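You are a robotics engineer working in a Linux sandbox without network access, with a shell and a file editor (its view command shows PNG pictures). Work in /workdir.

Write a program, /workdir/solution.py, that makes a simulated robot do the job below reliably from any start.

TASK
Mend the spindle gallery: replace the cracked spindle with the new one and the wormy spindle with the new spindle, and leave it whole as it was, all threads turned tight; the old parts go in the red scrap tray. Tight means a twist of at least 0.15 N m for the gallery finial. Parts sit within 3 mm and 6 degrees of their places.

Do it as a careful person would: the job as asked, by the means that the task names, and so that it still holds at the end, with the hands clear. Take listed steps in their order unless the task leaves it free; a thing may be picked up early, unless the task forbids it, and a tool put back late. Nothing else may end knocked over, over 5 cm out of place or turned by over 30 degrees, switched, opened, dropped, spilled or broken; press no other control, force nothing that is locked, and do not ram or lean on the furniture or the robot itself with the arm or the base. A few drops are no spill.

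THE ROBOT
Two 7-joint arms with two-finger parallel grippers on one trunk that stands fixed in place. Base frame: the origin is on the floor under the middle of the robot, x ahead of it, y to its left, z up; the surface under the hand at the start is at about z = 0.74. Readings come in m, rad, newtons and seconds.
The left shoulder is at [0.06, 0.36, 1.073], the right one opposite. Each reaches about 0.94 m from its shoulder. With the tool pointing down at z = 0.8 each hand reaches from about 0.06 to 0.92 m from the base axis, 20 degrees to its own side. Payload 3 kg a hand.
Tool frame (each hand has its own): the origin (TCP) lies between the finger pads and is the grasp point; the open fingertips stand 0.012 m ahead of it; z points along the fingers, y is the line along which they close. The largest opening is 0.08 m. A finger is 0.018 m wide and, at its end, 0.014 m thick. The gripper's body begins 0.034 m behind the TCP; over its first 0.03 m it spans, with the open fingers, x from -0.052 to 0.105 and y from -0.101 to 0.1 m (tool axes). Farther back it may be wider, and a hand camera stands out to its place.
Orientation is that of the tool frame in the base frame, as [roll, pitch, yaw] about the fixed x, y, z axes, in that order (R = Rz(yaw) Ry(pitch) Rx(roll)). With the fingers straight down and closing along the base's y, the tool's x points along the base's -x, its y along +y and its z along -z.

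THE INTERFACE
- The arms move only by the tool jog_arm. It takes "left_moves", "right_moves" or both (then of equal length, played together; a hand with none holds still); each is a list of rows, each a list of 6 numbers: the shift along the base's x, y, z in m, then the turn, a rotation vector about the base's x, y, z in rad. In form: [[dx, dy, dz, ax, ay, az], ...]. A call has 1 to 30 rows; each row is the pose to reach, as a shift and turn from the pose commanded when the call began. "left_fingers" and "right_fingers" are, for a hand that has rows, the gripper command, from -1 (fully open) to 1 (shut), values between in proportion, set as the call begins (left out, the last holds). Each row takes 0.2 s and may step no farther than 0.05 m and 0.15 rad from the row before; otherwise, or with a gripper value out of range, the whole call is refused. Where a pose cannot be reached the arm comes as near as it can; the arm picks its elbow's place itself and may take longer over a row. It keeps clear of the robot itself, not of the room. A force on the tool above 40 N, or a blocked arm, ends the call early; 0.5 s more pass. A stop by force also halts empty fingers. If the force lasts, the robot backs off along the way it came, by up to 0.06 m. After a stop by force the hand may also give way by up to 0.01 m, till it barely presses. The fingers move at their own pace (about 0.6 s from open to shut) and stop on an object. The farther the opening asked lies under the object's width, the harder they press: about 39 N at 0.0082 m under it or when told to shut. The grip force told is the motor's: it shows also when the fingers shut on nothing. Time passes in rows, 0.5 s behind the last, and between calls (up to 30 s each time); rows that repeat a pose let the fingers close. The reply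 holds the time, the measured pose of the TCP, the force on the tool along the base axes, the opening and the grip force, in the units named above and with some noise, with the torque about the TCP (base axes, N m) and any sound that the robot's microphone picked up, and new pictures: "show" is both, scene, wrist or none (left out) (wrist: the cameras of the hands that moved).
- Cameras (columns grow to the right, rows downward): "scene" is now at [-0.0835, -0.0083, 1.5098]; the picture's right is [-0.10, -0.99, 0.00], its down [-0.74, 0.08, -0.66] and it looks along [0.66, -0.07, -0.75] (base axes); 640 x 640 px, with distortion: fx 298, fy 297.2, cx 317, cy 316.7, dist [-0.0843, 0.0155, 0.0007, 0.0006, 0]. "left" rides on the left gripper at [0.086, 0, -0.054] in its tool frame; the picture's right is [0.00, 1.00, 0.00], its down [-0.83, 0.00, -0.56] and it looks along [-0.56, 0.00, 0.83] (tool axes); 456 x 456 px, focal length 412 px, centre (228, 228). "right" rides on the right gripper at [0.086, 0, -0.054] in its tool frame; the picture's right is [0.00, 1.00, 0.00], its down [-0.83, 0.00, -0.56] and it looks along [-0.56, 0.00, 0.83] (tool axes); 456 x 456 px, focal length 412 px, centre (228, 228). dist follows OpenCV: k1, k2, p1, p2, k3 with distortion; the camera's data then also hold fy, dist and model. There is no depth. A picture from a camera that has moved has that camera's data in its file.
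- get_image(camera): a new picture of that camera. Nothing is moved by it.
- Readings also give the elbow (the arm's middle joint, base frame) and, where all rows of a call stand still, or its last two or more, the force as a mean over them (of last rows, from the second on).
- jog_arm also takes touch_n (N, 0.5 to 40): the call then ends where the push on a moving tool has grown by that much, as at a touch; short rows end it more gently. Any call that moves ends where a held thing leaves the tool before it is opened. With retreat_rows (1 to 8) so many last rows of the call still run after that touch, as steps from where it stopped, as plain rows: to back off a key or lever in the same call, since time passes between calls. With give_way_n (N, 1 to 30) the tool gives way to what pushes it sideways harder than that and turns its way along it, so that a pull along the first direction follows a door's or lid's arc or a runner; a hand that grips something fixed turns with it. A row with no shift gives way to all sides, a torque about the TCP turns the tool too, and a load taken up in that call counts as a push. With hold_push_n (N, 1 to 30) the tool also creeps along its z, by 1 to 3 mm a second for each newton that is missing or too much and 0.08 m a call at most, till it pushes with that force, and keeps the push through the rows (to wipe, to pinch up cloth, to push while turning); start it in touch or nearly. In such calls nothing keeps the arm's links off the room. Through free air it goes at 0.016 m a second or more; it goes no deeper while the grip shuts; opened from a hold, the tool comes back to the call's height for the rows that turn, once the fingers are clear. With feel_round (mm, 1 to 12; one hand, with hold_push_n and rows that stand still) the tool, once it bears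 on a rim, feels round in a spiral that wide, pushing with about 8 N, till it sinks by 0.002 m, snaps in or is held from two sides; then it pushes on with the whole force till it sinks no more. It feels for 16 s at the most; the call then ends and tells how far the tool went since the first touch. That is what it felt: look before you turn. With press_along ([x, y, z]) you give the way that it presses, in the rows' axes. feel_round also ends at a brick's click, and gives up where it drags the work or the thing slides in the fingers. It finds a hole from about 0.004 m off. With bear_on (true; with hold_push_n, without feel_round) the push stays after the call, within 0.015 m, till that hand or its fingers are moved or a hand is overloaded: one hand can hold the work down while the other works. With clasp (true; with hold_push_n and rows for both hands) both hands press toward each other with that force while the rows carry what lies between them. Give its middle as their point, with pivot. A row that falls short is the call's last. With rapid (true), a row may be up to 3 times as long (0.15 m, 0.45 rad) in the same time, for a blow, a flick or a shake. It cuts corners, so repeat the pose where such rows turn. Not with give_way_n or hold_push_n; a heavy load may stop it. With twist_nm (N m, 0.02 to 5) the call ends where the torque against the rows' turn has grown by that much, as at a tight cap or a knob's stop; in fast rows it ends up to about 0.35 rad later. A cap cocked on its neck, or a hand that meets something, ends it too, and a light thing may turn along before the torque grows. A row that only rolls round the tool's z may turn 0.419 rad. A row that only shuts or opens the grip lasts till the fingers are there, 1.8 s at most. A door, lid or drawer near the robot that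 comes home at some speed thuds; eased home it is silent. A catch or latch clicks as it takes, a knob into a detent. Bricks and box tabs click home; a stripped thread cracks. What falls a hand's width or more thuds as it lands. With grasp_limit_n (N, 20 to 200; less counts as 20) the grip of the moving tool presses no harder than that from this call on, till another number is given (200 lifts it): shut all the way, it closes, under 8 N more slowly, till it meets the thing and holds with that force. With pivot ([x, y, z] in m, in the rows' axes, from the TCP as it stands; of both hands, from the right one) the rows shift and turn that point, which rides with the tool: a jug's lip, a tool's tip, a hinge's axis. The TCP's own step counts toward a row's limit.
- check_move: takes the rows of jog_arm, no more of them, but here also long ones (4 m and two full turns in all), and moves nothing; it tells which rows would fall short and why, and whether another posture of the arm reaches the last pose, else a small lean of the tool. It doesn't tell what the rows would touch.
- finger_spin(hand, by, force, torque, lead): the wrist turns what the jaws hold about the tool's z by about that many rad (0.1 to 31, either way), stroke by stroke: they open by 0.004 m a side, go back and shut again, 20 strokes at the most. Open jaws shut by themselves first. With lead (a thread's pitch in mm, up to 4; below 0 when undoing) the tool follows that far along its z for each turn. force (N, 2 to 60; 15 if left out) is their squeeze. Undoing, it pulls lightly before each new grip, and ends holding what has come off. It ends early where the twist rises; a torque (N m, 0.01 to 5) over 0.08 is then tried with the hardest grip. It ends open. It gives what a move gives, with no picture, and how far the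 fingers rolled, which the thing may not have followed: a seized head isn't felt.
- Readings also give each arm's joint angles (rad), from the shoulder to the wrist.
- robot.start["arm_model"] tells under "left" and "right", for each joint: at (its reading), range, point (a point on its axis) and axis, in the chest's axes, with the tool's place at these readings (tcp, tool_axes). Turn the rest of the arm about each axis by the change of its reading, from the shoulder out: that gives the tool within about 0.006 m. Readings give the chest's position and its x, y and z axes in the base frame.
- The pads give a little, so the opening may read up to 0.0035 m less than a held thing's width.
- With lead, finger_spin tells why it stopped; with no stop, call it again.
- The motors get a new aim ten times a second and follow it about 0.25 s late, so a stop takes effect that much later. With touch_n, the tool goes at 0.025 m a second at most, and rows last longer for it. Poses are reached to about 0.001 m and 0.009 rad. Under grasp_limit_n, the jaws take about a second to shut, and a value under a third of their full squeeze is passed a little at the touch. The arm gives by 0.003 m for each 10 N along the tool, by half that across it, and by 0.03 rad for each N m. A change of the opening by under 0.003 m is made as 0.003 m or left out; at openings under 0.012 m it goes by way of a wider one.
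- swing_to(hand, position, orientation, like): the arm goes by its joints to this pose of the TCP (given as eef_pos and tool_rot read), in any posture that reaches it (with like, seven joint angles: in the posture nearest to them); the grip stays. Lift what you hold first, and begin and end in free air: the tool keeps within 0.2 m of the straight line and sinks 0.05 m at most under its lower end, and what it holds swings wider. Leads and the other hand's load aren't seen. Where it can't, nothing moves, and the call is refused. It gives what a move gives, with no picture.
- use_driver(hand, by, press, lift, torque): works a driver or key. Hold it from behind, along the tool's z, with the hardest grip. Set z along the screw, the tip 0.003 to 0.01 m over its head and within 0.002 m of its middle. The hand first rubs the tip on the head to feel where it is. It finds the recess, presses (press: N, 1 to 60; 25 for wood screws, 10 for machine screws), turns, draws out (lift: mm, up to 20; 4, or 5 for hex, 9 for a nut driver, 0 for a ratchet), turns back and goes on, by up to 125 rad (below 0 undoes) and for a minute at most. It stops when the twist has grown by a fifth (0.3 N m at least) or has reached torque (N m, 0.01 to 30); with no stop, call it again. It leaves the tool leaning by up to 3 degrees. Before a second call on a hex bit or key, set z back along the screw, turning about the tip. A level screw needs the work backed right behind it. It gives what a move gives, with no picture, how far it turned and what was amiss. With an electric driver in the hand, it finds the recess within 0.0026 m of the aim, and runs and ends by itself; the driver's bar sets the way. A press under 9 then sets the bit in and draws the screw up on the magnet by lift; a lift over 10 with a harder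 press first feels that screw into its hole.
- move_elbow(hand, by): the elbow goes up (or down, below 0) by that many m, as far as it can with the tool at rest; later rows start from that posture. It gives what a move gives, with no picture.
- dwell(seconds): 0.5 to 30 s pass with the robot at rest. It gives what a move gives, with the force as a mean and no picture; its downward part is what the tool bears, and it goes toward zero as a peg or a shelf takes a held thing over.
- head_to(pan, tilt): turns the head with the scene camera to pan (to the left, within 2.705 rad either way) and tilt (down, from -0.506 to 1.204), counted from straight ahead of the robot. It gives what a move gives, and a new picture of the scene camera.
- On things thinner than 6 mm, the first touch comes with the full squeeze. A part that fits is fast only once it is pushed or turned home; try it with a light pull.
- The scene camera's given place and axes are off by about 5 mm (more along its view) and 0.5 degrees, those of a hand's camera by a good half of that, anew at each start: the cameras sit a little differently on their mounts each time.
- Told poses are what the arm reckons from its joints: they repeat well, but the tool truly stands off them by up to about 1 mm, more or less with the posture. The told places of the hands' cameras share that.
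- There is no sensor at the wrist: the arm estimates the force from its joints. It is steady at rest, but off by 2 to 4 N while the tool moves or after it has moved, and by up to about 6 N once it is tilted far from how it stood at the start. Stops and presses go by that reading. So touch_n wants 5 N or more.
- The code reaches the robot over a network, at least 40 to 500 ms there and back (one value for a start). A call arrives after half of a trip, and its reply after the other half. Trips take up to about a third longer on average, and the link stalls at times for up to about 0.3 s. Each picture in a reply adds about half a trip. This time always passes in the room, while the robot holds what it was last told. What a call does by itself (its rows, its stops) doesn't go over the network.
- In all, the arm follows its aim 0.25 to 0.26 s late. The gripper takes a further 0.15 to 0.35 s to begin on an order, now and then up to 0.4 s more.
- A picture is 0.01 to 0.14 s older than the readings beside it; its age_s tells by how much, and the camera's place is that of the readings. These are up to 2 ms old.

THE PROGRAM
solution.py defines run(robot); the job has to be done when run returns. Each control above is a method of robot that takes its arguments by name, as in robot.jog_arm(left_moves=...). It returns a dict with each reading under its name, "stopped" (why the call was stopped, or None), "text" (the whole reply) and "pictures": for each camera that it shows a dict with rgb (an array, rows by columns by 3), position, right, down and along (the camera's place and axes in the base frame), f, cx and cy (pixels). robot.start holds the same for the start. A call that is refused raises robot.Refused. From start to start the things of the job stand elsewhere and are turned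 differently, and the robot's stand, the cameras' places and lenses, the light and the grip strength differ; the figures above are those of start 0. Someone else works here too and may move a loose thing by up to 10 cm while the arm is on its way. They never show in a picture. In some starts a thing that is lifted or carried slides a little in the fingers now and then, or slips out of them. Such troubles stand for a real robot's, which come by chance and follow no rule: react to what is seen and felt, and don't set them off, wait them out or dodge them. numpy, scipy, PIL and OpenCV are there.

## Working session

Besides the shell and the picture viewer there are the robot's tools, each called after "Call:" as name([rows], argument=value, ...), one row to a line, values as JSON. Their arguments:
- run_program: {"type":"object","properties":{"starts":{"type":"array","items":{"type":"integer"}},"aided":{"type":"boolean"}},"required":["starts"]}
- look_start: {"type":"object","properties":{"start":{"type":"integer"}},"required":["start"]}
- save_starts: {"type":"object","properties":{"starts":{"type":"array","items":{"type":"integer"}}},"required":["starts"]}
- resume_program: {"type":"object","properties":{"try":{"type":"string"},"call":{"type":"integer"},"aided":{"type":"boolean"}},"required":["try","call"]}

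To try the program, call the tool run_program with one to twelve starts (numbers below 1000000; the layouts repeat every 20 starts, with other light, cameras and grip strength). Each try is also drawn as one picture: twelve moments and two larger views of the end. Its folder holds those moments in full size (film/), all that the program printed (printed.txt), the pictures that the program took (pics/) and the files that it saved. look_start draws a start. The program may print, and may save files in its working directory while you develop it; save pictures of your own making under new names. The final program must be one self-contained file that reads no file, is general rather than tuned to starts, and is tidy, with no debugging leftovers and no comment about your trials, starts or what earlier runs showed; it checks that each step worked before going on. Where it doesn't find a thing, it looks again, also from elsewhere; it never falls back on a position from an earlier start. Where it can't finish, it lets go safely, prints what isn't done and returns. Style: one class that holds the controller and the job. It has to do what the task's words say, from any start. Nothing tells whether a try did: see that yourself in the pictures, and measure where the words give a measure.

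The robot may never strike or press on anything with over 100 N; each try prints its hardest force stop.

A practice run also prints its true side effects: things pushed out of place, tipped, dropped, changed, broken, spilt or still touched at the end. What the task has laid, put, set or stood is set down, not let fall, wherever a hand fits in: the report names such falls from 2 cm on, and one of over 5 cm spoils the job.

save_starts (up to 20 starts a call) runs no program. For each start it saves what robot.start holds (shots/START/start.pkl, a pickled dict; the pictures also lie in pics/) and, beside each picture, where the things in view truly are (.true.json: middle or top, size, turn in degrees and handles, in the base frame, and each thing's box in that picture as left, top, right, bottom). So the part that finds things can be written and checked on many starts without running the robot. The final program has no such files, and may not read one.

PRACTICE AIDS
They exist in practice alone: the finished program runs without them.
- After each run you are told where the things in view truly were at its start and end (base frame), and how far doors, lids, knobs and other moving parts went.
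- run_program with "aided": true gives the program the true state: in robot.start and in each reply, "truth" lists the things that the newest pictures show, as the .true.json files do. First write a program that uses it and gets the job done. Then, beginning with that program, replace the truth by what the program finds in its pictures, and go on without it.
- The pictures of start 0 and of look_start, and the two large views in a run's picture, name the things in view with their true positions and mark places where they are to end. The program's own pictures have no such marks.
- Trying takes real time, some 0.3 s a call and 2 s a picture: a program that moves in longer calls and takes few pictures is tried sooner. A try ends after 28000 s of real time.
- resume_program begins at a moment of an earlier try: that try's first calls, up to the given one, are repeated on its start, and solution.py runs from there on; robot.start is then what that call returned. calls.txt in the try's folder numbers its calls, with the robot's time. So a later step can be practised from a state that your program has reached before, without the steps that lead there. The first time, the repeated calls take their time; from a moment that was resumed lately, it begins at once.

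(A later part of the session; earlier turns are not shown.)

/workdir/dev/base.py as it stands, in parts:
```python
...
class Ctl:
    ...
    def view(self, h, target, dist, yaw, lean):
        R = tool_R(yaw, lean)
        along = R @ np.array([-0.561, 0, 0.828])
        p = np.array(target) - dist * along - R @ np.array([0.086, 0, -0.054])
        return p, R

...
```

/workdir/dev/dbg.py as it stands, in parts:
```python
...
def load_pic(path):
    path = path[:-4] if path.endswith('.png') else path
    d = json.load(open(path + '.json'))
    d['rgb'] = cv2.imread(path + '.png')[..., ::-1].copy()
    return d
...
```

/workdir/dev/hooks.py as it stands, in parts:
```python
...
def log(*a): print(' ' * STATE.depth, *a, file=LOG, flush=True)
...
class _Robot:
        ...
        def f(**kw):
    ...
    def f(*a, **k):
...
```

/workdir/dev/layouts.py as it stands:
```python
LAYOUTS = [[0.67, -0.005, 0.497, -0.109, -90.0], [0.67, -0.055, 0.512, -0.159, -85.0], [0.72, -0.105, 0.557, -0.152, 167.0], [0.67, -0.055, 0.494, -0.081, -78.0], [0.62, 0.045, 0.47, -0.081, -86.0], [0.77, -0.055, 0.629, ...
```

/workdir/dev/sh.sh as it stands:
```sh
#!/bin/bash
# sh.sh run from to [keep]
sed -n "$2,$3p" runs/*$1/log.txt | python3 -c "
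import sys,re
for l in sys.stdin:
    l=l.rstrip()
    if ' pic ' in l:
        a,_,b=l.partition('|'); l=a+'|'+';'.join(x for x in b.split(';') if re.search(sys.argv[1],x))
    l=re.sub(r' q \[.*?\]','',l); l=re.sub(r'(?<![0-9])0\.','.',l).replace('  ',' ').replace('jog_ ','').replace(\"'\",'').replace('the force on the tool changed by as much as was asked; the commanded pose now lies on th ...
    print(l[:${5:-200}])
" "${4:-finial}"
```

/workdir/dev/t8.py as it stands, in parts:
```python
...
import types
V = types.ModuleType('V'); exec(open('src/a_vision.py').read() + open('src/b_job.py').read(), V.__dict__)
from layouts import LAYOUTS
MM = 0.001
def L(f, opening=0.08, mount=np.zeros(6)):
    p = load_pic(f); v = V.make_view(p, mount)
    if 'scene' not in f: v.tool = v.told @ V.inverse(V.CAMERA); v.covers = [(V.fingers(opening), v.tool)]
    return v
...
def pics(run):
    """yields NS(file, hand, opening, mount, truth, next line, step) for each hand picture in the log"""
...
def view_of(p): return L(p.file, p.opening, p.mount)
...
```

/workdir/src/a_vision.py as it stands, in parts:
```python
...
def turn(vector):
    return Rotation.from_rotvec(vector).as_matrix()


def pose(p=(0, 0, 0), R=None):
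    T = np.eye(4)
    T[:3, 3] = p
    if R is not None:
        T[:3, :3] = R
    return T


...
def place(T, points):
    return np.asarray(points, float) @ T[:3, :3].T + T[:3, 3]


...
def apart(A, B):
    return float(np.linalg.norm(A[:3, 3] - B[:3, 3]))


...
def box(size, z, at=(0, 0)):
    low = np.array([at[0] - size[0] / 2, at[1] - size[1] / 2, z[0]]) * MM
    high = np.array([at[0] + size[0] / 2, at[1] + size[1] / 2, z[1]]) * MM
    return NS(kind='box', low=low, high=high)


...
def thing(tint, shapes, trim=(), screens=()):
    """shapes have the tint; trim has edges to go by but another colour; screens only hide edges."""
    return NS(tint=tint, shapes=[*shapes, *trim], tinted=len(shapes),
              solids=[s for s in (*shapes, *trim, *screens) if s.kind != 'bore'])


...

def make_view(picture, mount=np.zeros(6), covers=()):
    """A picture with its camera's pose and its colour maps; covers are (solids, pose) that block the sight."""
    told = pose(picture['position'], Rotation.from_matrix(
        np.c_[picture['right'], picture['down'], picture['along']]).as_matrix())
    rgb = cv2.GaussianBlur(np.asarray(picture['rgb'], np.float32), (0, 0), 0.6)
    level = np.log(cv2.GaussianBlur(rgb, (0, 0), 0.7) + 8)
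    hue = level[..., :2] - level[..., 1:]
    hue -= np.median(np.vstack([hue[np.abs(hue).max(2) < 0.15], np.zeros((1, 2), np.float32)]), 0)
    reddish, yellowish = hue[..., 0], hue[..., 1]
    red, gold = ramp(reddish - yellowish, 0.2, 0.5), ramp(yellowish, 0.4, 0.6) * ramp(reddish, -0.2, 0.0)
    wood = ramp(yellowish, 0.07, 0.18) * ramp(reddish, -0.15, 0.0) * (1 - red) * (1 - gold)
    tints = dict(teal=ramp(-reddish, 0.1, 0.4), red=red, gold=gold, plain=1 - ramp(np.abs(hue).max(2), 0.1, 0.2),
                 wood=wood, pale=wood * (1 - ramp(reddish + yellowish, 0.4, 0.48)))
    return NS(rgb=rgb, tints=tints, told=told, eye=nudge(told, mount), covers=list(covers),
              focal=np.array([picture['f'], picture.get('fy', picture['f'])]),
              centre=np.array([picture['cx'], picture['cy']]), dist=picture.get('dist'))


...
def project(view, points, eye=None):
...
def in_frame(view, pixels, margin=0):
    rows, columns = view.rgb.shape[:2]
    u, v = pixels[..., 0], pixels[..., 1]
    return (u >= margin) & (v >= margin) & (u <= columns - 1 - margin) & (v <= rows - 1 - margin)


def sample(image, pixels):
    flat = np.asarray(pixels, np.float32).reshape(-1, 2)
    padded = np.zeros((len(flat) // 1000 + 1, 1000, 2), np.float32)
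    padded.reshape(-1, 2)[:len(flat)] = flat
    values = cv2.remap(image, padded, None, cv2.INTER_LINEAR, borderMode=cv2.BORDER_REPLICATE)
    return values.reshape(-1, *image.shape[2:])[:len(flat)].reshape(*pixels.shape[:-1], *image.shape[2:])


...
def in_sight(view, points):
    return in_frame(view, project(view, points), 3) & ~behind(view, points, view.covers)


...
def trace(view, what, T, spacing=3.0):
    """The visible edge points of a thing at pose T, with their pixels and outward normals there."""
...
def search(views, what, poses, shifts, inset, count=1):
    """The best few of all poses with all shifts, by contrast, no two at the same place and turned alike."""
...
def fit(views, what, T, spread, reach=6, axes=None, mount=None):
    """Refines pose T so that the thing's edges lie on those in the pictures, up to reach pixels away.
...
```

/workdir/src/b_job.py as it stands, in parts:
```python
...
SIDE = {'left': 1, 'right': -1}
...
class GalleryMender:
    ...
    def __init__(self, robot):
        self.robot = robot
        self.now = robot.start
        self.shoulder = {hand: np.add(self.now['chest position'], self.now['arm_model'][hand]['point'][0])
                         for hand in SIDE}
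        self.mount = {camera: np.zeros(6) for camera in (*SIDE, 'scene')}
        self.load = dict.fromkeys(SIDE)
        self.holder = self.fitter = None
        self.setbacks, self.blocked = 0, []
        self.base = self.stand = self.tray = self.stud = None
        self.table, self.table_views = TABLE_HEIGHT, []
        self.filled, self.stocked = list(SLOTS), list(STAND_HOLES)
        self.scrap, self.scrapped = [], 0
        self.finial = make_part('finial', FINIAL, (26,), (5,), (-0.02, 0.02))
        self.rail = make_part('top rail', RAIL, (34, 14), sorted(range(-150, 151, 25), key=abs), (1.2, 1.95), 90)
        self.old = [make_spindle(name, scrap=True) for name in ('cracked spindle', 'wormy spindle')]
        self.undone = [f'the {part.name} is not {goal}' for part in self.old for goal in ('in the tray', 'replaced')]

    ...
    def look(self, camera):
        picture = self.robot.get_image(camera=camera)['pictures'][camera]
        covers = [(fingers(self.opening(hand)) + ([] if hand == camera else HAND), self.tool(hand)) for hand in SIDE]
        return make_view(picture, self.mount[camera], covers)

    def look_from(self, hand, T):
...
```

Call:
save_starts(starts=[1080,1081,1082,1083,1084,1085,1086,1087,1088,1089,1090,1091,1092,1093,1094,1095,1096,1097,1098,1099])

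```text
shots/1080: start.pkl, pics/000_scene.true.json, pics/000_right.true.json, pics/000_left.true.json
shots/1081: start.pkl, pics/000_scene.true.json, pics/000_right.true.json, pics/000_left.true.json
shots/1082: start.pkl, pics/000_scene.true.json, pics/000_right.true.json, pics/000_left.true.json
shots/1083: start.pkl, pics/000_scene.true.json, pics/000_right.true.json, pics/000_left.true.json
shots/1084: start.pkl, pics/000_scene.true.json, pics/000_right.true.json, pics/000_left.true.json
shots/1085: start.pkl, pics/000_scene.true.json, pics/000_right.true.json, pics/000_left.true.json
shots/1086: start.pkl, pics/000_scene.true.json, pics/000_right.true.json, pics/000_left.true.json
shots/1087: start.pkl, pics/000_scene.true.json, pics/000_right.true.json, pics/000_left.true.json
shots/1088: start.pkl, pics/000_scene.true.json, pics/000_right.true.json, pics/000_left.true.json
shots/1089: start.pkl, pics/000_scene.true.json, pics/000_right.true.json, pics/000_left.true.json
shots/1090: start.pkl, pics/000_scene.true.json, pics/000_right.true.json, pics/000_left.true.json
shots/1091: start.pkl, pics/000_scene.true.json, pics/000_right.true.json, pics/000_left.true.json
shots/1092: start.pkl, pics/000_scene.true.json, pics/000_right.true.json, pics/000_left.true.json
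shots/1093: start.pkl, pics/000_scene.true.json, pics/000_right.true.json, pics/000_left.true.json
shots/1094: start.pkl, pics/000_scene.true.json, pics/000_right.true.json, pics/000_left.true.json
shots/1095: start.pkl, pics/000_scene.true.json, pics/000_right.true.json, pics/000_left.true.json
shots/1096: start.pkl, pics/000_scene.true.json, pics/000_right.true.json, pics/000_left.true.json
shots/1097: start.pkl, pics/000_scene.true.json, pics/000_right.true.json, pics/000_left.true.json
shots/1098: start.pkl, pics/000_scene.true.json, pics/000_right.true.json, pics/000_left.true.json
shots/1099: start.pkl, pics/000_scene.true.json, pics/000_right.true.json, pics/000_left.true.json
```

```bash
cd /workdir && python3 - <<'E'
import cv2, numpy as np, glob
ims=[]
for n in range(1000,1100):
    im=cv2.imread(f'shots/{n}/pics/000_right.png'); im=cv2.resize(cv2.rotate(im,cv2.ROTATE_180),(150,150),interpolation=cv2.INTER_AREA)
    cv2.putText(im,str(n),(2,145),0,0.4,(0,255,255),1); ims.append(im)
cv2.imwrite('/tmp/m.png',np.vstack([np.hstack(ims[i:i+10]) for i in range(0,100,10)]))
E
```

```text
(no output)
```

View /tmp/m.png

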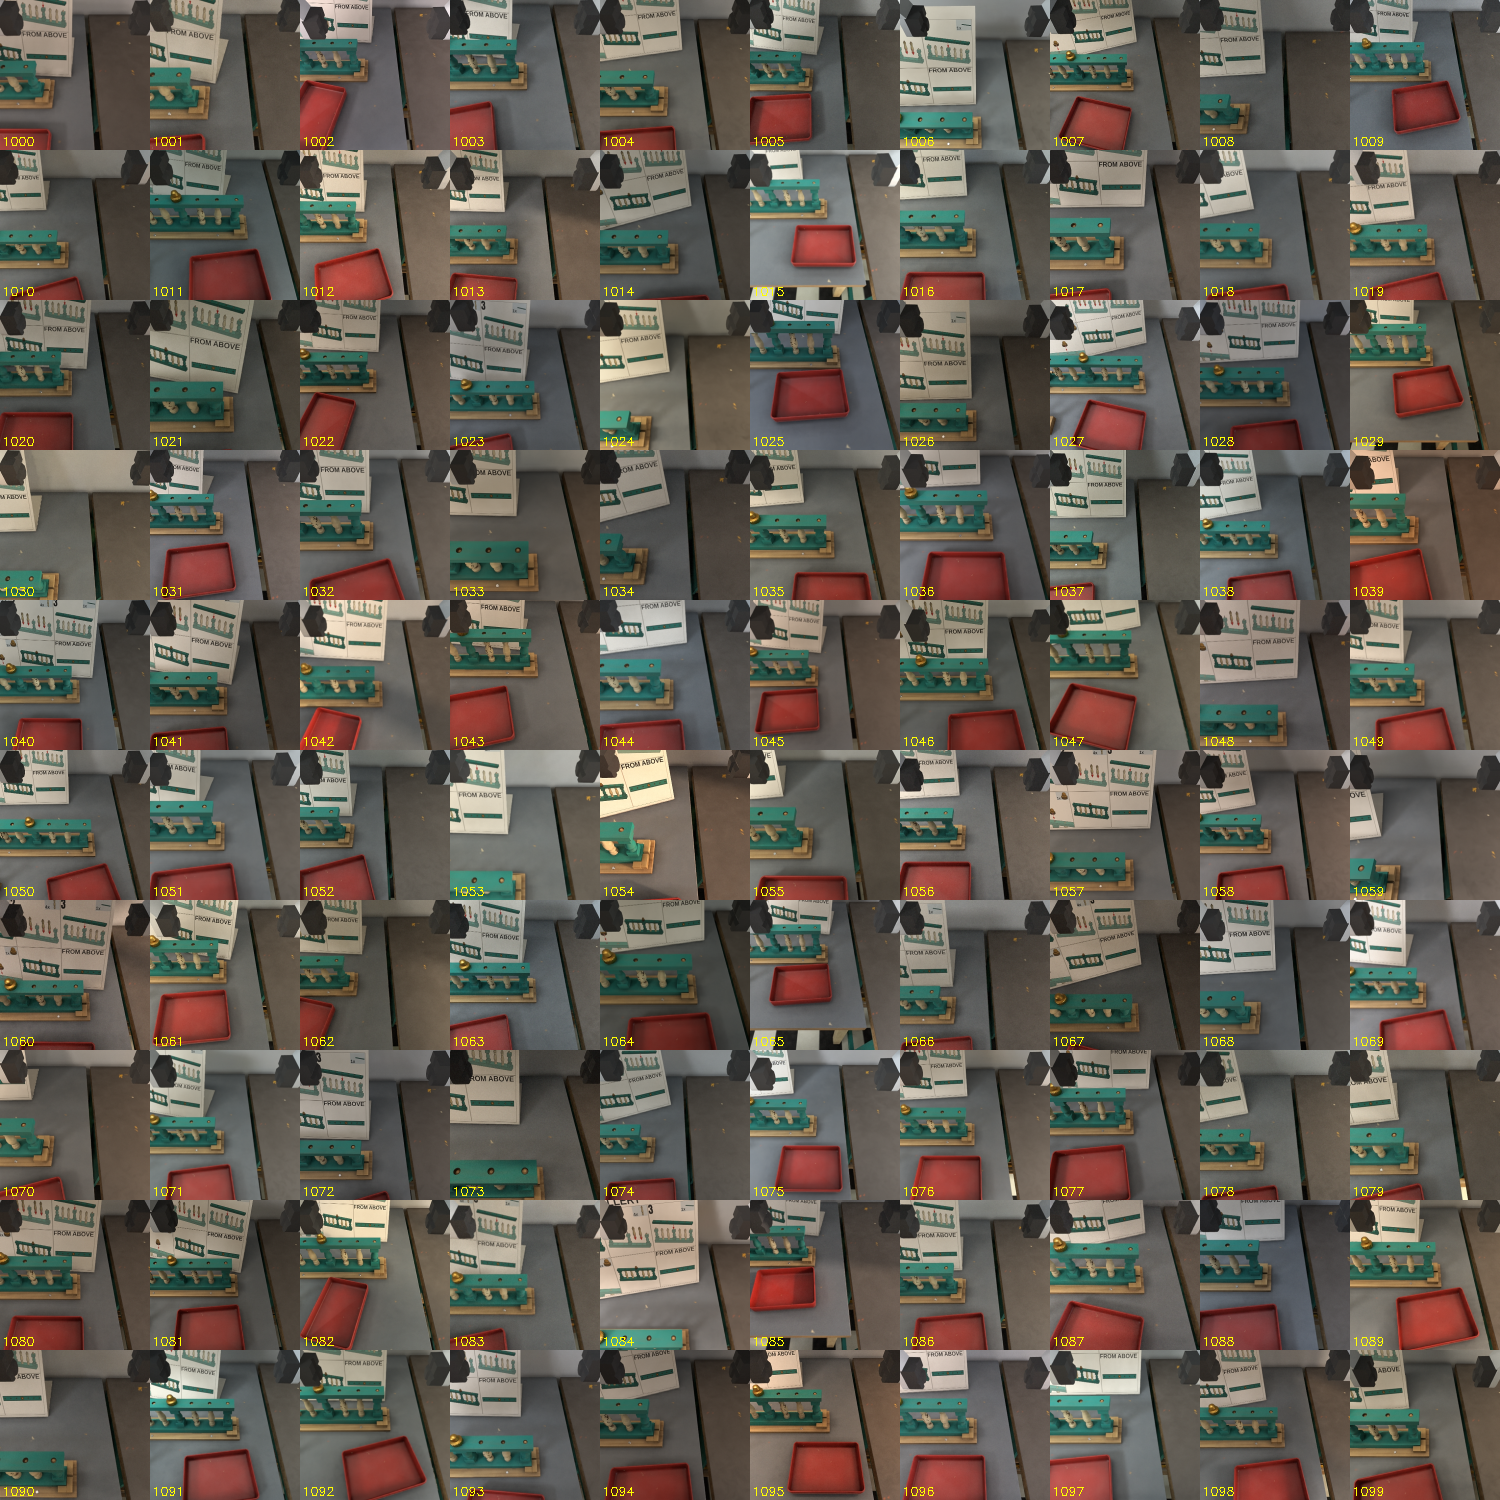

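```bash
cd /workdir && cat > dev/t31.py <<'E'
import cv2, numpy as np, glob
def hue(f):
    rgb=cv2.GaussianBlur(cv2.imread(f)[...,::-1].astype(np.float32),(0,0),0.92); l=np.log(rgb+8); return l[...,:2]-l[...,1:], rgb
rows=[]
seen={}
for r in sorted(glob.glob('runs/0*_start*')):
    if glob.glob(r+'/pics/000_left.png'): seen[int(r.split('start')[1])]=r+'/pics/'
for n in range(1000,1100): seen[n]=f'shots/{n}/pics/'
for n,d in seen.items():
    out=[]
    for c in ('left','right','scene'):
        h,rgb=hue(d+f'000_{c}.png'); h=h.reshape(-1,2)[::7]; m=np.median(h,0)
        for _ in range(3): m=np.median(h[np.abs(h-m).max(1)<0.15],0)
        out+= [*m, np.median(rgb)]
    rows.append([n]+out)
R=np.array(rows); np.set_printoptions(precision=2,suppress=True,linewidth=200)
print(len(R)); print(np.percentile(R[:,1:],[0,2,10,50,90,98,100],axis=0))
ext=np.abs(R[:,[1,2,4,5]]).max(1); print(R[np.argsort(-ext)[:22]]); print(R[R[:,0]==75])
print('dark',R[np.argsort(R[:,[3,6]].min(1))[:6]]); print('bright',R[np.argsort(-R[:,[3,6]].max(1))[:6]])
E
python3 dev/t31.py; ls runs | sed 's/_.*//' | uniq -c | tr '\n' ' '
```

```text
156
[[ -0.1   -0.08  61.95  -0.3   -0.1   62.48  -0.08  -0.06  71.33]
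 [ -0.07  -0.05  68.67  -0.05  -0.02  64.95  -0.06  -0.02  79.26]
 [ -0.04  -0.03  78.11  -0.01   0.01  71.44  -0.02   0.01  87.36]
 [  0.     0.02  93.87   0.04   0.07  86.01   0.02   0.04 104.61]
 [  0.04   0.07 114.72   0.09   0.12  98.66   0.06   0.09 122.99]
 [  0.1    0.1  132.57   0.12   0.16 113.74   0.07   0.11 134.2 ]
 [  0.15   0.13 152.59   0.19   0.17 124.53   0.13   0.13 142.89]]
[[  75.      0.01    0.06   97.52   -0.3    -0.1    75.2     0.      0.03   92.92]
 [1039.      0.03    0.07   75.31    0.19    0.17   77.03    0.09    0.1    84.61]
 [1054.      0.02    0.02  101.32    0.12    0.17   98.59    0.04    0.07   95.1 ]
 [1062.     -0.01    0.04   84.56    0.08    0.16   75.26    0.05    0.08  105.37]
 [1024.      0.04    0.1   141.62    0.07    0.16   98.74    0.06    0.1   123.15]
 [  62.     -0.03    0.04   90.64    0.1     0.15   75.62    0.04    0.11  110.14]
 [  74.      0.02    0.05  101.93    0.09    0.15   90.13    0.03    0.06  102.62]
 [  77.     -0.      0.02   81.7     0.1     0.15   62.48    0.13    0.13  115.79]
 [1095.      0.15    0.13   99.01    0.12    0.11   87.24    0.06    0.06  106.98]
 [  39.      0.05    0.07   66.91    0.1     0.14   67.57    0.04    0.1    99.39]
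 [  53.      0.14    0.11   73.65    0.03    0.06   75.9     0.04    0.06   77.39]
 [  60.      0.06    0.07   82.28    0.06    0.14   77.85    0.04    0.08  106.54]
 [  79.      0.01    0.06   77.84    0.07    0.14   85.51    0.04    0.11   86.97]
 [  78.      0.02    0.08   86.9     0.09    0.13   91.34    0.06    0.11   96.31]
 [1012.      0.01    0.06  116.51    0.09    0.13  104.99    0.06    0.1   108.01]
 [  68.     -0.04    0.03   91.88    0.06    0.13   86.01    0.01    0.07  103.35]
 [  46.     -0.01    0.04  110.58   -0.13   -0.02   90.16   -0.01    0.03  123.99]
 [1000.      0.13    0.09   97.93    0.1     0.1    75.95    0.03    0.02   84.82]
 [  40.      0.01    0.     94.1     0.13    0.12   81.95    0.      0.02  104.14]
 [1026.      0.03    0.05  109.84    0.07    0.12   68.98    0.01    0.1    79.16]
 [  29.      0.01    0.05   89.5     0.07    0.12   85.6    -0.      0.06  118.77]
 [  42.     -0.02   -0.    101.26    0.12    0.1    78.91   -0.03    0.02   98.53]]
[[75.    0.01  0.06 97.52 -0.3  -0.1  75.2   0.    0.03 92.92]]
dark [[1028.     -0.01   -0.02   61.95    0.01    0.     67.7    -0.01   -0.03  116.61]
 [  77.     -0.      0.02   81.7     0.1     0.15   62.48    0.13    0.13  115.79]
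 [1067.      0.02    0.05   70.13    0.09    0.12   63.84    0.07    0.11   96.77]
 [  52.     -0.02    0.03   87.27   -0.01    0.06   64.04    0.01    0.06   95.16]
 [1064.      0.04    0.08   81.69    0.01    0.07   64.85    0.01    0.07   83.04]
 [  35.      0.03    0.05   65.45    0.02    0.03   80.61    0.06    0.06   98.68]]
bright [[1043.      0.03    0.03  152.59    0.07    0.08   86.35    0.05    0.07  113.33]
 [1027.     -0.02   -0.06  145.39    0.      0.01   99.31    0.01   -0.01  122.34]
 [1024.      0.04    0.1   141.62    0.07    0.16   98.74    0.06    0.1   123.15]
 [1077.     -0.02    0.03  132.8     0.05    0.06   80.86    0.05    0.04  100.49]
 [  34.      0.01    0.    130.47    0.1     0.11  111.26    0.05    0.05  107.54]
 [1088.     -0.07   -0.02  129.43   -0.     -0.01   78.19   -0.03   -0.02  104.12]]
      1 002       1 003       1 004       1 005       1 006       1 007       1 008       1 009      10 011       3 012       1 013       1 014       6 015       2 016      12 017      12 018       8 019       8 020      12 021      10 022      10 023      10 024 
```

```bash
cd /workdir && cat > dev/t32.py <<'E'
"""hue of known things under several white balances"""
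exec(open('dev/t8.py').read())
import pickle
def hue_of(rgb):
    l=np.log(cv2.GaussianBlur(cv2.GaussianBlur(np.asarray(rgb,np.float32),(0,0),0.6),(0,0),0.7)+8); return l[...,:2]-l[...,1:]
runs={}
for r in sorted(glob.glob('runs/0*_start*')):
    if int(r[5:8])>=15: runs[int(r.split('start')[1])]=r
out=[]
for n,r in runs.items():
    prior={h:np.median(hue_of(load_pic(r+f'/pics/000_{h}.png')['rgb']).reshape(-1,2),0) for h in ('left','right')}
    for k,p in enumerate(pics(r)):
        if k>75 or not p.truth: continue
        v=view_of(p); H=hue_of(load_pic(p.file)['rgb']); flat=H[::4,::4].reshape(-1,2).astype(np.float16)
        things={}
        for name,c,yaw,t in p.truth:
            if t>3: continue
            if name=='finial' and c[2]>0.885 and c[2]<0.9: pts=c+np.array([[x,y,z] for x in(-3,0,3) for y in(-3,0,3) for z in(-8,-4,0,4)])*MM; key='gold'
            elif name=='sp' and c[0]<0.66-0.04*0 and abs(c[2]-0.808)<0.002: pts=c+np.array([[x,y,z] for x in(-2,0,2) for y in(-2,0,2) for z in range(-15,30,6)])*MM; key='wood'
            else: continue
            if V.in_sight(v,pts).all() and np.linalg.norm(c-v.eye[:3,3])<(0.3 if key=='gold' else 0.42): things[key]=np.median(V.sample(H,V.project(v,pts)),0)
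        out.append(dict(n=n,file=p.file,hand=p.hand,prior=prior[p.hand],flat=flat,things=things,steps=p.steps))
pickle.dump(out,open('/tmp/hues.pkl','wb')); print(len(out))
E
time python3 dev/t32.py
cat > dev/t33.py <<'E'
import pickle, numpy as np
np.set_printoptions(precision=2,suppress=True,linewidth=200)
D=pickle.load(open('/tmp/hues.pkl','rb'))
def med(f,c,w): return np.median(np.vstack([f[np.abs(f-c).max(1)<w],c]),0)
def shift(f,c,w,k):
    for _ in range(k): c=med(f,c,w)
    return c
S={'old':lambda f,p:med(f,np.zeros(2),.15),'prior':lambda f,p:p,'p+.15':lambda f,p:med(f,p,.15),'p+.15x3':lambda f,p:shift(f,p,.15,3),'p+.1':lambda f,p:med(f,p,.1),'p+.2':lambda f,p:med(f,p,.2)}
for key in('gold','wood'):
    for name,fn in S.items():
        R=[(d['things'][key]-fn(d['flat'].astype('f'),d['prior']),d) for d in D if key in d['things']]
        A=np.array([r[0] for r in R]); print(key,name,len(A),'red',np.percentile(A[:,0],[0,.5,2,50,98,100]),'yel',np.percentile(A[:,1],[0,.5,2,50,98,100]),[R[i][1]['file'][5:] for i in np.argsort(A[:,0])[:2]])
E
python3 dev/t33.py
```

```text
2980
gold old 885 red [0.02 0.04 0.07 0.28 0.38 0.43] yel [0.56 0.57 0.59 0.8  1.01 1.22] ['024_start75/pics/223_right.png', '024_start75/pics/139_right.png']
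gold prior 885 red [0.17 0.18 0.2  0.26 0.37 0.4 ] yel [0.64 0.67 0.69 0.76 0.96 1.15] ['022_start64/pics/062_right.png', '022_start65/pics/064_right.png']
gold p+.15 885 red [0.18 0.19 0.22 0.28 0.38 0.42] yel [0.64 0.67 0.7  0.8  1.01 1.22] ['024_start79/pics/057_right.png', '022_start63/pics/023_left.png']
gold p+.15x3 885 red [0.18 0.19 0.22 0.28 0.38 0.42] yel [0.64 0.67 0.7  0.8  1.01 1.22] ['024_start79/pics/057_right.png', '022_start63/pics/023_left.png']
gold p+.1 885 red [0.18 0.19 0.22 0.28 0.37 0.42] yel [0.64 0.67 0.7  0.8  1.01 1.22] ['024_start79/pics/057_right.png', '022_start63/pics/023_left.png']
gold p+.2 885 red [0.18 0.19 0.21 0.28 0.37 0.42] yel [0.64 0.67 0.7  0.8  1.   1.21] ['024_start79/pics/057_right.png', '022_start63/pics/023_left.png']
wood old 651 red [-0.2  -0.06  0.07  0.11  0.16  0.23] yel [0.1  0.13 0.18 0.25 0.31 0.38] ['024_start75/pics/085_right.png', '024_start75/pics/087_right.png']
wood prior 651 red [0.   0.02 0.03 0.1  0.16 0.23] yel [0.11 0.12 0.13 0.22 0.3  0.38] ['024_start72/pics/242_right.png', '022_start39/pics/085_right.png']
wood p+.15 651 red [0.05 0.06 0.07 0.11 0.16 0.23] yel [0.14 0.16 0.18 0.25 0.31 0.38] ['017_start46/pics/010_left.png', '022_start39/pics/085_right.png']
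wood p+.15x3 651 red [0.05 0.07 0.07 0.11 0.16 0.23] yel [0.14 0.16 0.18 0.25 0.31 0.38] ['017_start46/pics/010_left.png', '022_start39/pics/085_right.png']
wood p+.1 651 red [0.05 0.06 0.07 0.11 0.15 0.23] yel [0.14 0.16 0.18 0.25 0.31 0.38] ['022_start39/pics/085_right.png', '017_start46/pics/010_left.png']
wood p+.2 651 red [0.05 0.06 0.07 0.11 0.16 0.23] yel [0.13 0.16 0.17 0.25 0.31 0.38] ['017_start46/pics/010_left.png', '022_start39/pics/085_right.png']
real	2m20.878s
user	2m15.580s
sys	0m2.028s
```

```bash
cd /workdir && cat > dev/t34.py <<'E'
"""margins of all checks, from the logs"""
import re, glob, sys, numpy as np, collections
np.set_printoptions(precision=2,suppress=True,linewidth=200)
first=int(sys.argv[1]); G=collections.defaultdict(list)
for r in sorted(glob.glob('runs/0*_start*')):
    if int(r[5:8])<first: continue
    steps=[]; group=None; truth=''
    for i,l in enumerate(open(r+'/log.txt')):
        m=re.match(r'( *)> (\w+)(.*)',l)
        if m: steps=[s for s in steps if s[0]<len(m[1])]+[(len(m[1]),m[2],m[3].split())]
        if ' pic ' in l: truth=l
        m=re.match(r'( *)(fit (\w+)|< locate) <\[(.*?)\] h(\S+) t\S+> s(\S+) c(\S+)',l)
        if not m: group=None; continue
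        ind=len(m[1])-(3 if m[3] else 0); st=[s for s in steps if s[0]<ind][-1]
        if st[1]=='find': continue
        key=st[1]+' '+(m[3] or 'locate')
        if st[1] in('measure_load',): key=st[1]+' '+m[3]
        if st[1]=='seek':
            p=np.array(m[4].split(),float); key='seek '+st[2][1]
            if st[2][1]=='scrap':
                t=re.search(r'red scrap tray (\[.*?\]) y(-?\d+)',truth)
                key+=' ?' if not t else ' true' if np.linalg.norm(np.array(eval(t[1]))[:2]-p[:2])<0.008 and abs((float(m[5])-int(t[2]))%180-90)<8 else ' FALSE'
        v=(float(m[6]),float(m[7]),r[5:]+':%d'%(i+1))
        if group and group[0]==key and st[1]!='rate_spindles': group[1].append(v)
        else: group=(key,[v]); G[key].append(group[1])
for k,gs in sorted(G.items()):
    if k.startswith('lift_finial'):
        A=np.array([[g[0][0],g[1][0]] for g in gs]); o=np.argsort(A[:,0]-A[:,1]); print(k,len(A),[(*A[j],gs[j][0][2]) for j in o[:8]]); continue
    B=[max(g,key=lambda v:v[0]*(v[1] if 'finial' in k or 'load' in k else 1)) for g in gs]; A=np.array([b[:2] for b in B])
    q=[100,99,90,50] if 'FALSE' in k else [0,1,10,50]
    print(f'{k:30s} n{len(A):5d} s',np.percentile(A[:,0],q),'c',np.percentile(A[:,1],q),[B[j] for j in np.argsort(A[:,0]*A[:,1]*(-1 if 'FALSE' in k else 1))[:2]],B[A[:,0].argmin()])
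E
python3 dev/t34.py 19 | sed "s/np.float64//g; s/'//g; s/_start/_/g" | cut -c1-260
```

```text
calibrate locate               n  122 s [0.4  0.43 0.56 0.82] c [0.3  0.32 0.44 0.56] [(0.4, 0.3, 021_41:84), (0.42, 0.32, 023_41:84)] (0.4, 0.3, 021_41:84)
calibrate teal                 n  244 s [0.43 0.44 0.47 0.68] c [0.53 0.55 0.58 0.63] [(0.45, 0.53, 024_75:95), (0.43, 0.58, 020_64:95)] (0.43, 0.58, 020_64:95)
centre_on_finial gold          n  345 s [0.   0.09 0.6  0.69] c [0.   0.   0.58 0.66] [(0.05, 0.0, 019_60:824), (0.15, 0.0, 019_60:837)] (0.0, 0.0, 019_69:937)
draw_finial_off teal           n    8 s [0.71 0.72 0.78 0.84] c [0.52 0.52 0.53 0.56] [(0.71, 0.58, 019_64:182), (0.81, 0.54, 019_60:167)] (0.71, 0.58, 019_64:182)
draw_spindle locate            n  215 s [0.72 0.81 0.86 0.9 ] c [0.39 0.39 0.43 0.74] [(0.81, 0.42, 021_33:371), (0.91, 0.39, 020_63:383)] (0.72, 0.79, 019_63:221)
hover_over_finial gold         n   50 s [0.07 0.14 0.67 0.76] c [0.   0.04 0.31 0.63] [(0.07, 0.0, 024_72:265), (0.21, 0.08, 023_41:903)] (0.07, 0.0, 024_72:265)
lift_finial teal 52 [((0.49), (0.39), 024_72:215), ((0.74), (0.62), 020_64:193), ((0.79), (0.64), 021_51:209), ((0.78), (0.62), 021_37:222), ((0.77), (0.6), 020_67:306), ((0.8), (0.62), 020_63:182), ((0.8), (0.62), 022_60:211), ((0.8), (0.62), 021_41:207)]
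measure_base teal              n  640 s [0.64 0.74 0.81 0.88] c [0.   0.49 0.58 0.68] [(0.8, 0.0, 022_68:905), (0.75, 0.49, 022_39:1325)] (0.64, 0.62, 024_72:259)
measure_finial gold            n   22 s [0.68 0.69 0.73 0.78] c [0.54 0.54 0.55 0.56] [(0.68, 0.57, 019_67:108), (0.73, 0.55, 020_67:230)] (0.68, 0.57, 019_67:108)
measure_load teal              n   94 s [0.13 0.15 0.49 0.8 ] c [0.1  0.14 0.54 0.91] [(0.15, 0.1, 019_67:1312), (0.13, 0.15, 019_60:603)] (0.13, 0.15, 019_60:603)
measure_load wood              n  351 s [0.06 0.09 0.3  0.92] c [0.   0.02 0.35 0.84] [(0.1, 0.0, 019_70:439), (0.09, 0.01, 019_70:509)] (0.06, 0.03, 019_68:526)
measure_stud gold              n   44 s [0.52 0.52 0.6  0.71] c [0. 0. 0. 0.] [(0.62, 0.0, 019_60:771), (0.66, 0.0, 019_63:911)] (0.52, 0.0, 021_62:804)
measure_stud teal              n   44 s [0.78 0.79 0.86 0.93] c [0.68 0.69 0.71 0.78] [(0.81, 0.7, 024_80:728), (0.81, 0.72, 021_33:816)] (0.78, 0.77, 022_61:1085)
pick_up gold                   n   99 s [0.   0.   0.6  0.76] c [0.   0.   0.7  0.76] [(0.1, 0.0, 019_63:933), (0.0, 0.0, 019_69:812)] (0.0, 0.0, 019_69:812)
pick_up teal                   n   30 s [0.01 0.28 0.97 1.  ] c [0.   0.25 1.   1.  ] [(0.01, 0.0, 022_39:1077), (1.0, 0.87, 022_64:985)] (0.01, 0.0, 022_39:1077)
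pick_up wood                   n   54 s [0.18 0.19 0.77 0.9 ] c [-0.06 -0.01  0.54  0.81] [(0.19, -0.06, 023_62:404), (0.18, 0.04, 023_66:325)] (0.18, 0.04, 023_66:325)
rate_spindles wood             n  576 s [0.76 0.81 0.88 0.96] c [0.56 0.67 0.82 0.9 ] [(0.96, 0.56, 022_39:1445), (0.84, 0.67, 020_64:55)] (0.76, 0.92, 023_55:55)
remove_rail teal               n   55 s [0.85 0.86 0.93 0.97] c [1. 1. 1. 1.] [(0.85, 1.0, 020_67:330), (0.86, 1.0, 019_64:201)] (0.85, 1.0, 020_67:330)
seek scrap FALSE               n   84 s [0.76 0.75 0.55 0.37] c [0.56 0.56 0.48 0.3 ] [(0.76, 0.56, 024_79:488), (0.75, 0.56, 024_79:316)] (0.15, 0.07, 019_60:985)
seek scrap true                n  328 s [0.24 0.32 0.44 0.6 ] c [0.28 0.51 0.69 0.77] [(0.27, 0.28, 019_60:982), (0.4, 0.38, 019_60:1015)] (0.24, 0.72, 024_74:330)
seek stand                     n  216 s [0.78 0.79 0.85 0.89] c [0.37 0.38 0.42 0.48] [(0.85, 0.37, 022_64:456), (0.87, 0.37, 019_64:75)] (0.78, 0.48, 021_33:75)
start_finial gold              n   50 s [0.   0.   0.15 0.66] c [0.   0.   0.58 0.86] [(0.0, 0.0, 019_60:812), (0.0, -0.0, 019_60:820)] (0.0, 0.0, 019_60:812)
survey locate                  n   58 s [0.78 0.79 0.8  0.84] c [0.43 0.44 0.49 0.61] [(0.82, 0.43, 023_62:11), (0.82, 0.45, 021_62:11)] (0.78, 0.58, 019_60:10)
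```

```bash
cd /workdir && dev/sh.sh 024_start79 312 318 'tray' 170 | grep -v " r n\| l n"; dev/sh.sh 024_start79 484 490 'tray' 170 | grep -v " r n\| l n"; grep -n "^def " dev/dbg.py; cat > dev/t35.py <<'E'
exec(open('dev/t8.py').read())
def tray_true(p):
    for name,c,yaw,t in p.truth:
        if 'red scrap' in name: return V.pose([c[0],c[1],0.7405],V.turn(V.UP*np.radians(yaw+90)))
def draw(v,what,T,im,col):
    m=V.trace(v,what,T,2.0)
    for q,s in zip(m.pixels,m.silhouette): cv2.circle(im,tuple(np.round(q*2).astype(int)),1,col if s else (255,255,0),-1)
if __name__=='__main__':
  ims=[]
  for run,k in (('024_start74',0),('024_start74',1),('024_start79',1),('024_start79',3),('024_start75',0),('024_start72',0)):
    p=[p for p in pics('runs/'+run) if 'seek_tray' in p.steps][k]; v=view_of(p); T=tray_true(p)
    im=cv2.resize(cv2.imread(p.file),None,fx=2,fy=2,interpolation=cv2.INTER_CUBIC); draw(v,V.TRAY,T,im,(0,255,0)); print(p.file,p.next[:100])
    ims.append(cv2.rotate(im,cv2.ROTATE_180)[100:812,56:856][::1,::1])
  cv2.imwrite('/tmp/m.png',cv2.resize(np.vstack([np.hstack(ims[:3]),np.hstack(ims[3:])]),None,fx=0.75,fy=0.75,interpolation=cv2.INTER_AREA))
E
python3 dev/t35.py
```

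```text
    #169 pic left | red scrap tray [.464, -.131, .757] y-77 t0
   < locate <[ .4297 -.1101 .7406] h-77.2 t.0> s.47 c.25
    #171 pic left | red scrap tray [.464, -.131, .757] y-77 t0
   < locate <[ .4982 -.1501 .7406] h-77.2 t.0> s.75 c.56
  < seek <[ .4982 -.1501 .7406] h-77.2 t.0>
  < scrap [<[ .5703 -.1379 .7546] h-70.2 t90.0>, <[ .5731 -.1023 .7546] h111.9 t90.0>]
    #239 pic left | red scrap tray [.464, -.131, .757] y-77 t0
   < locate <[ .4501 -.1259 .7406] h27.6 t.0> s.37 c.17
    #241 pic left | red scrap tray [.464, -.131, .757] y-77 t0
   < locate <[ .4983 -.1501 .7406] h-77.2 t.0> s.76 c.56
  < seek <[ .4983 -.1501 .7406] h-77.2 t.0>
  < scrap [<[ .5709 -.1357 .7546] h-75.2 t90.0>, <[ .477 -.157  .7546] h-123.4 t90.0>, <[ .5543 -.1225 .7546] h-81.2 t90.0>]
2:def load_pic(path):
7:def overlay(V, view, items, scale=2, gain=None, rot=True, reach=2):
19:def grid(ims, out, cols=2):
runs/024_start74/pics/076_right.png     < locate <[ 0.497  -0.1296  0.7409] h3.8 t0.0> s0.43 c0.77
runs/024_start74/pics/174_left.png      < locate <[ 0.498  -0.1285  0.7409] h3.9 t0.0> s0.34 c0.76
runs/024_start79/pics/198_left.png      < locate <[ 0.4654 -0.1306  0.7406] h12.8 t0.0> s0.48 c0.52
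runs/024_start79/pics/202_left.png      < locate <[ 0.4982 -0.1501  0.7406] h-77.2 t0.0> s0.75 c0.56
runs/024_start75/pics/076_right.png     < locate <[ 0.5564 -0.2366  0.7407] h-0.2 t0.0> s0.43 c0.63
runs/024_start72/pics/075_right.png     < locate <[ 0.5029 -0.269   0.7406] h15.6 t0.0> s0.55 c0.78
```

View /tmp/m.png

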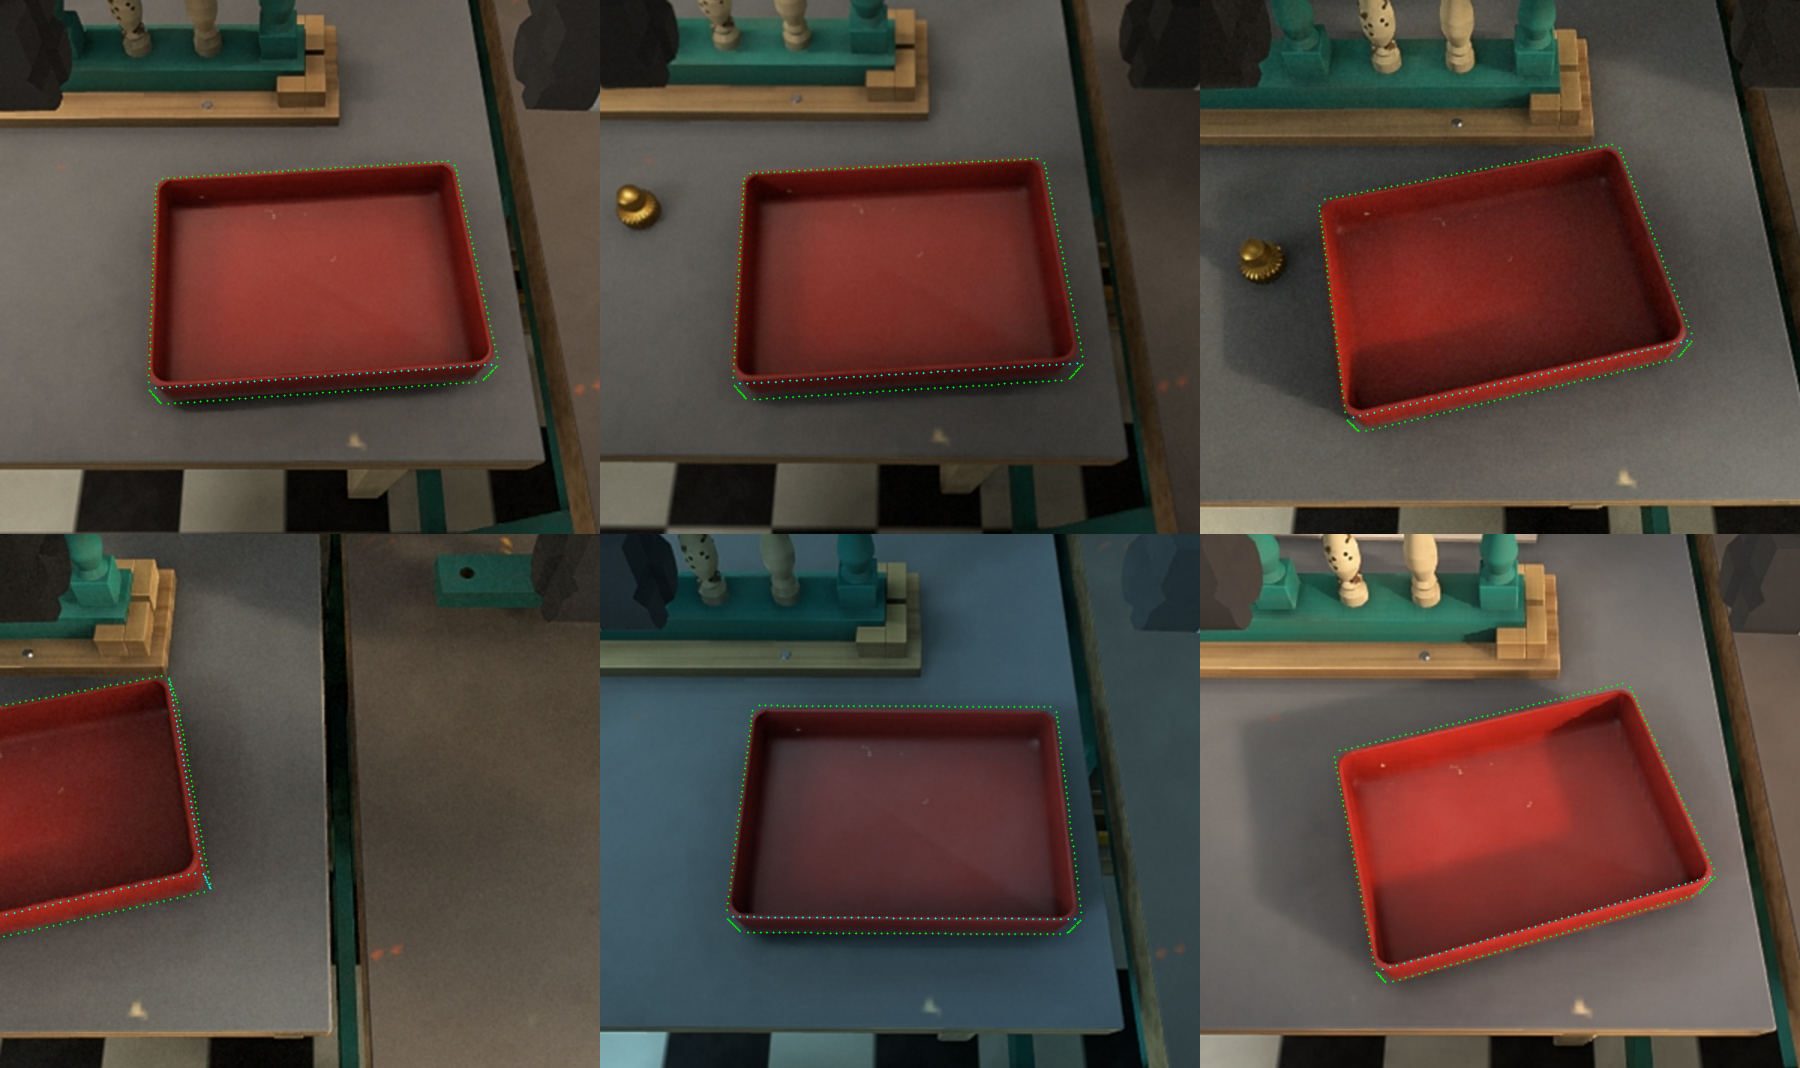

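```bash
cd /workdir && python3 - <<'E'
p='src/a_vision.py'; s=open(p).read()
old=s[s.index("def make_view("):s.index("    reddish, yellowish = hue")]
new='''def make_view(picture, mount, covers, cast=None):
    """A picture with its camera's pose and its colour maps.

    covers are (solids, pose) that block the sight. cast is about the hue in which this camera shows grey; without
    it, the picture has to be a wide one, which is mostly grey.
    """
    told = pose(picture['position'], Rotation.from_matrix(
        np.c_[picture['right'], picture['down'], picture['along']]).as_matrix())
    rgb = cv2.GaussianBlur(np.asarray(picture['rgb'], np.float32), (0, 0), 0.6)
    level = np.log(cv2.GaussianBlur(rgb, (0, 0), 0.7) + 8)
    hue = level[..., :2] - level[..., 1:]
    cast = np.median(hue, (0, 1)) if cast is None else cast
    hue -= np.median(np.vstack([hue[np.abs(hue - cast).max(2) < 0.15], cast]), 0)
'''
s=s.replace(old,new).replace("covers=list(covers),\n","covers=list(covers), cast=cast,\n")
open(p,'w').write(s)
p='src/b_job.py'; s=open(p).read()
s=s.replace("""        return make_view(picture, self.mount[camera], covers)
""","""        view = make_view(picture, self.mount[camera], covers, self.cast.get(camera))
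        self.cast[camera] = view.cast
        return view
""").replace("""        self.mount = {camera: np.zeros(6) for camera in (*SIDE, 'scene')}
""","""        self.mount, self.cast = {camera: np.zeros(6) for camera in (*SIDE, 'scene')}, {}
""")
open(p,'w').write(s)
p='dev/t8.py'; s=open(p).read()
s=s.replace("""    p = load_pic(f); v = V.make_view(p, mount)
""","""    p = load_pic(f); v = V.make_view(p, mount, [], cast_of(f))
""").replace("def L(f","""_CAST = {}
def cast_of(f):
    d, cam = f.rsplit('/', 1)[0], f[:-4].rsplit('_', 1)[1]
    if (d, cam) not in _CAST:
        fs = sorted(glob.glob(d + '/*_%s.png' % cam), key=lambda f: int(f.split('/')[-1].split('_')[0]))
        _CAST[d, cam] = V.make_view(load_pic(fs[min(1, len(fs) - 1)]), np.zeros(6), []).cast
    return _CAST[d, cam]
def L(f""")
open(p,'w').write(s)
E
cat > dev/t36.py <<'E'
exec(open('dev/t35.py').read().split("if __name__")[0])
import itertools
runs={}
for r in sorted(glob.glob('runs/0*_start*')):
    if int(r[5:8])>=21: runs[int(r.split('start')[1])]=r
cases=[]
for n,r in runs.items():
    ps=[p for p in pics(r) if 'seek_tray' in p.steps and tray_true(p) is not None]
    for p in ps[:2]:
        v=view_of(p); T=tray_true(p)
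        if V.in_frame(v,V.project(v,V.place(T,[[x,y,0.03] for x in(-.07,.07) for y in(-.095,.095)]))).all(): cases.append((v,T,p.file))
print(len(cases)); 
for d in [(0,0,0)]+[(a,b,c) for a in (1,2,3) for b,c in ((0,0),(1,0),(2,2),(1,2),(1,4))]:
    shapes=[V.box((135-d[0],190-d[0]),(0,35-d[1]))] if not d[2] else [V.box((135-d[0],190-d[0]),(d[2],35-d[1]))]
    W=V.thing('red',shapes)
    R=np.array([(f.support,f.contrast,V.apart(f.T,T)*1e3) for f in (V.fit([v],W,T,(5*MM,5*MM,0,0,0,0.05),3) for v,T,_ in cases[::2] for _ in [0]) for T in [f.T]])
    print(d,'s',np.percentile(R[:,0],[0,10,50]).round(2),'c',np.percentile(R[:,1],[0,10,50]).round(2))
E
time python3 dev/t36.py
```

```text
61
(0, 0, 0) s [0.41 0.44 0.58] c [0.42 0.61 0.77]
(1, 0, 0) s [0.41 0.5  0.7 ] c [0.44 0.69 0.77]
(1, 1, 0) s [0.34 0.62 0.75] c [0.59 0.64 0.75]
(1, 2, 2) s [0.61 0.63 0.79] c [0.43 0.54 0.65]
(1, 1, 2) s [0.34 0.53 0.77] c [0.53 0.66 0.74]
(1, 1, 4) s [0.36 0.6  0.76] c [0.51 0.56 0.72]
(2, 0, 0) s [0.56 0.69 0.75] c [0.42 0.58 0.73]
(2, 1, 0) s [0.62 0.65 0.8 ] c [0.4  0.42 0.65]
(2, 2, 2) s [0.57 0.64 0.8 ] c [0.26 0.42 0.47]
(2, 1, 2) s [0.52 0.65 0.77] c [0.36 0.48 0.58]
(2, 1, 4) s [0.53 0.62 0.76] c [0.35 0.46 0.53]
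(3, 0, 0) s [0.58 0.65 0.72] c [0.31 0.34 0.62]
(3, 1, 0) s [0.53 0.65 0.78] c [0.2  0.38 0.49]
(3, 2, 2) s [0.48 0.5  0.66] c [0.14 0.29 0.37]
(3, 1, 2) s [0.56 0.62 0.8 ] c [0.19 0.36 0.45]
(3, 1, 4) s [0.56 0.61 0.75] c [0.19 0.36 0.45]
real	0m10.672s
user	0m10.311s
sys	0m0.464s
```

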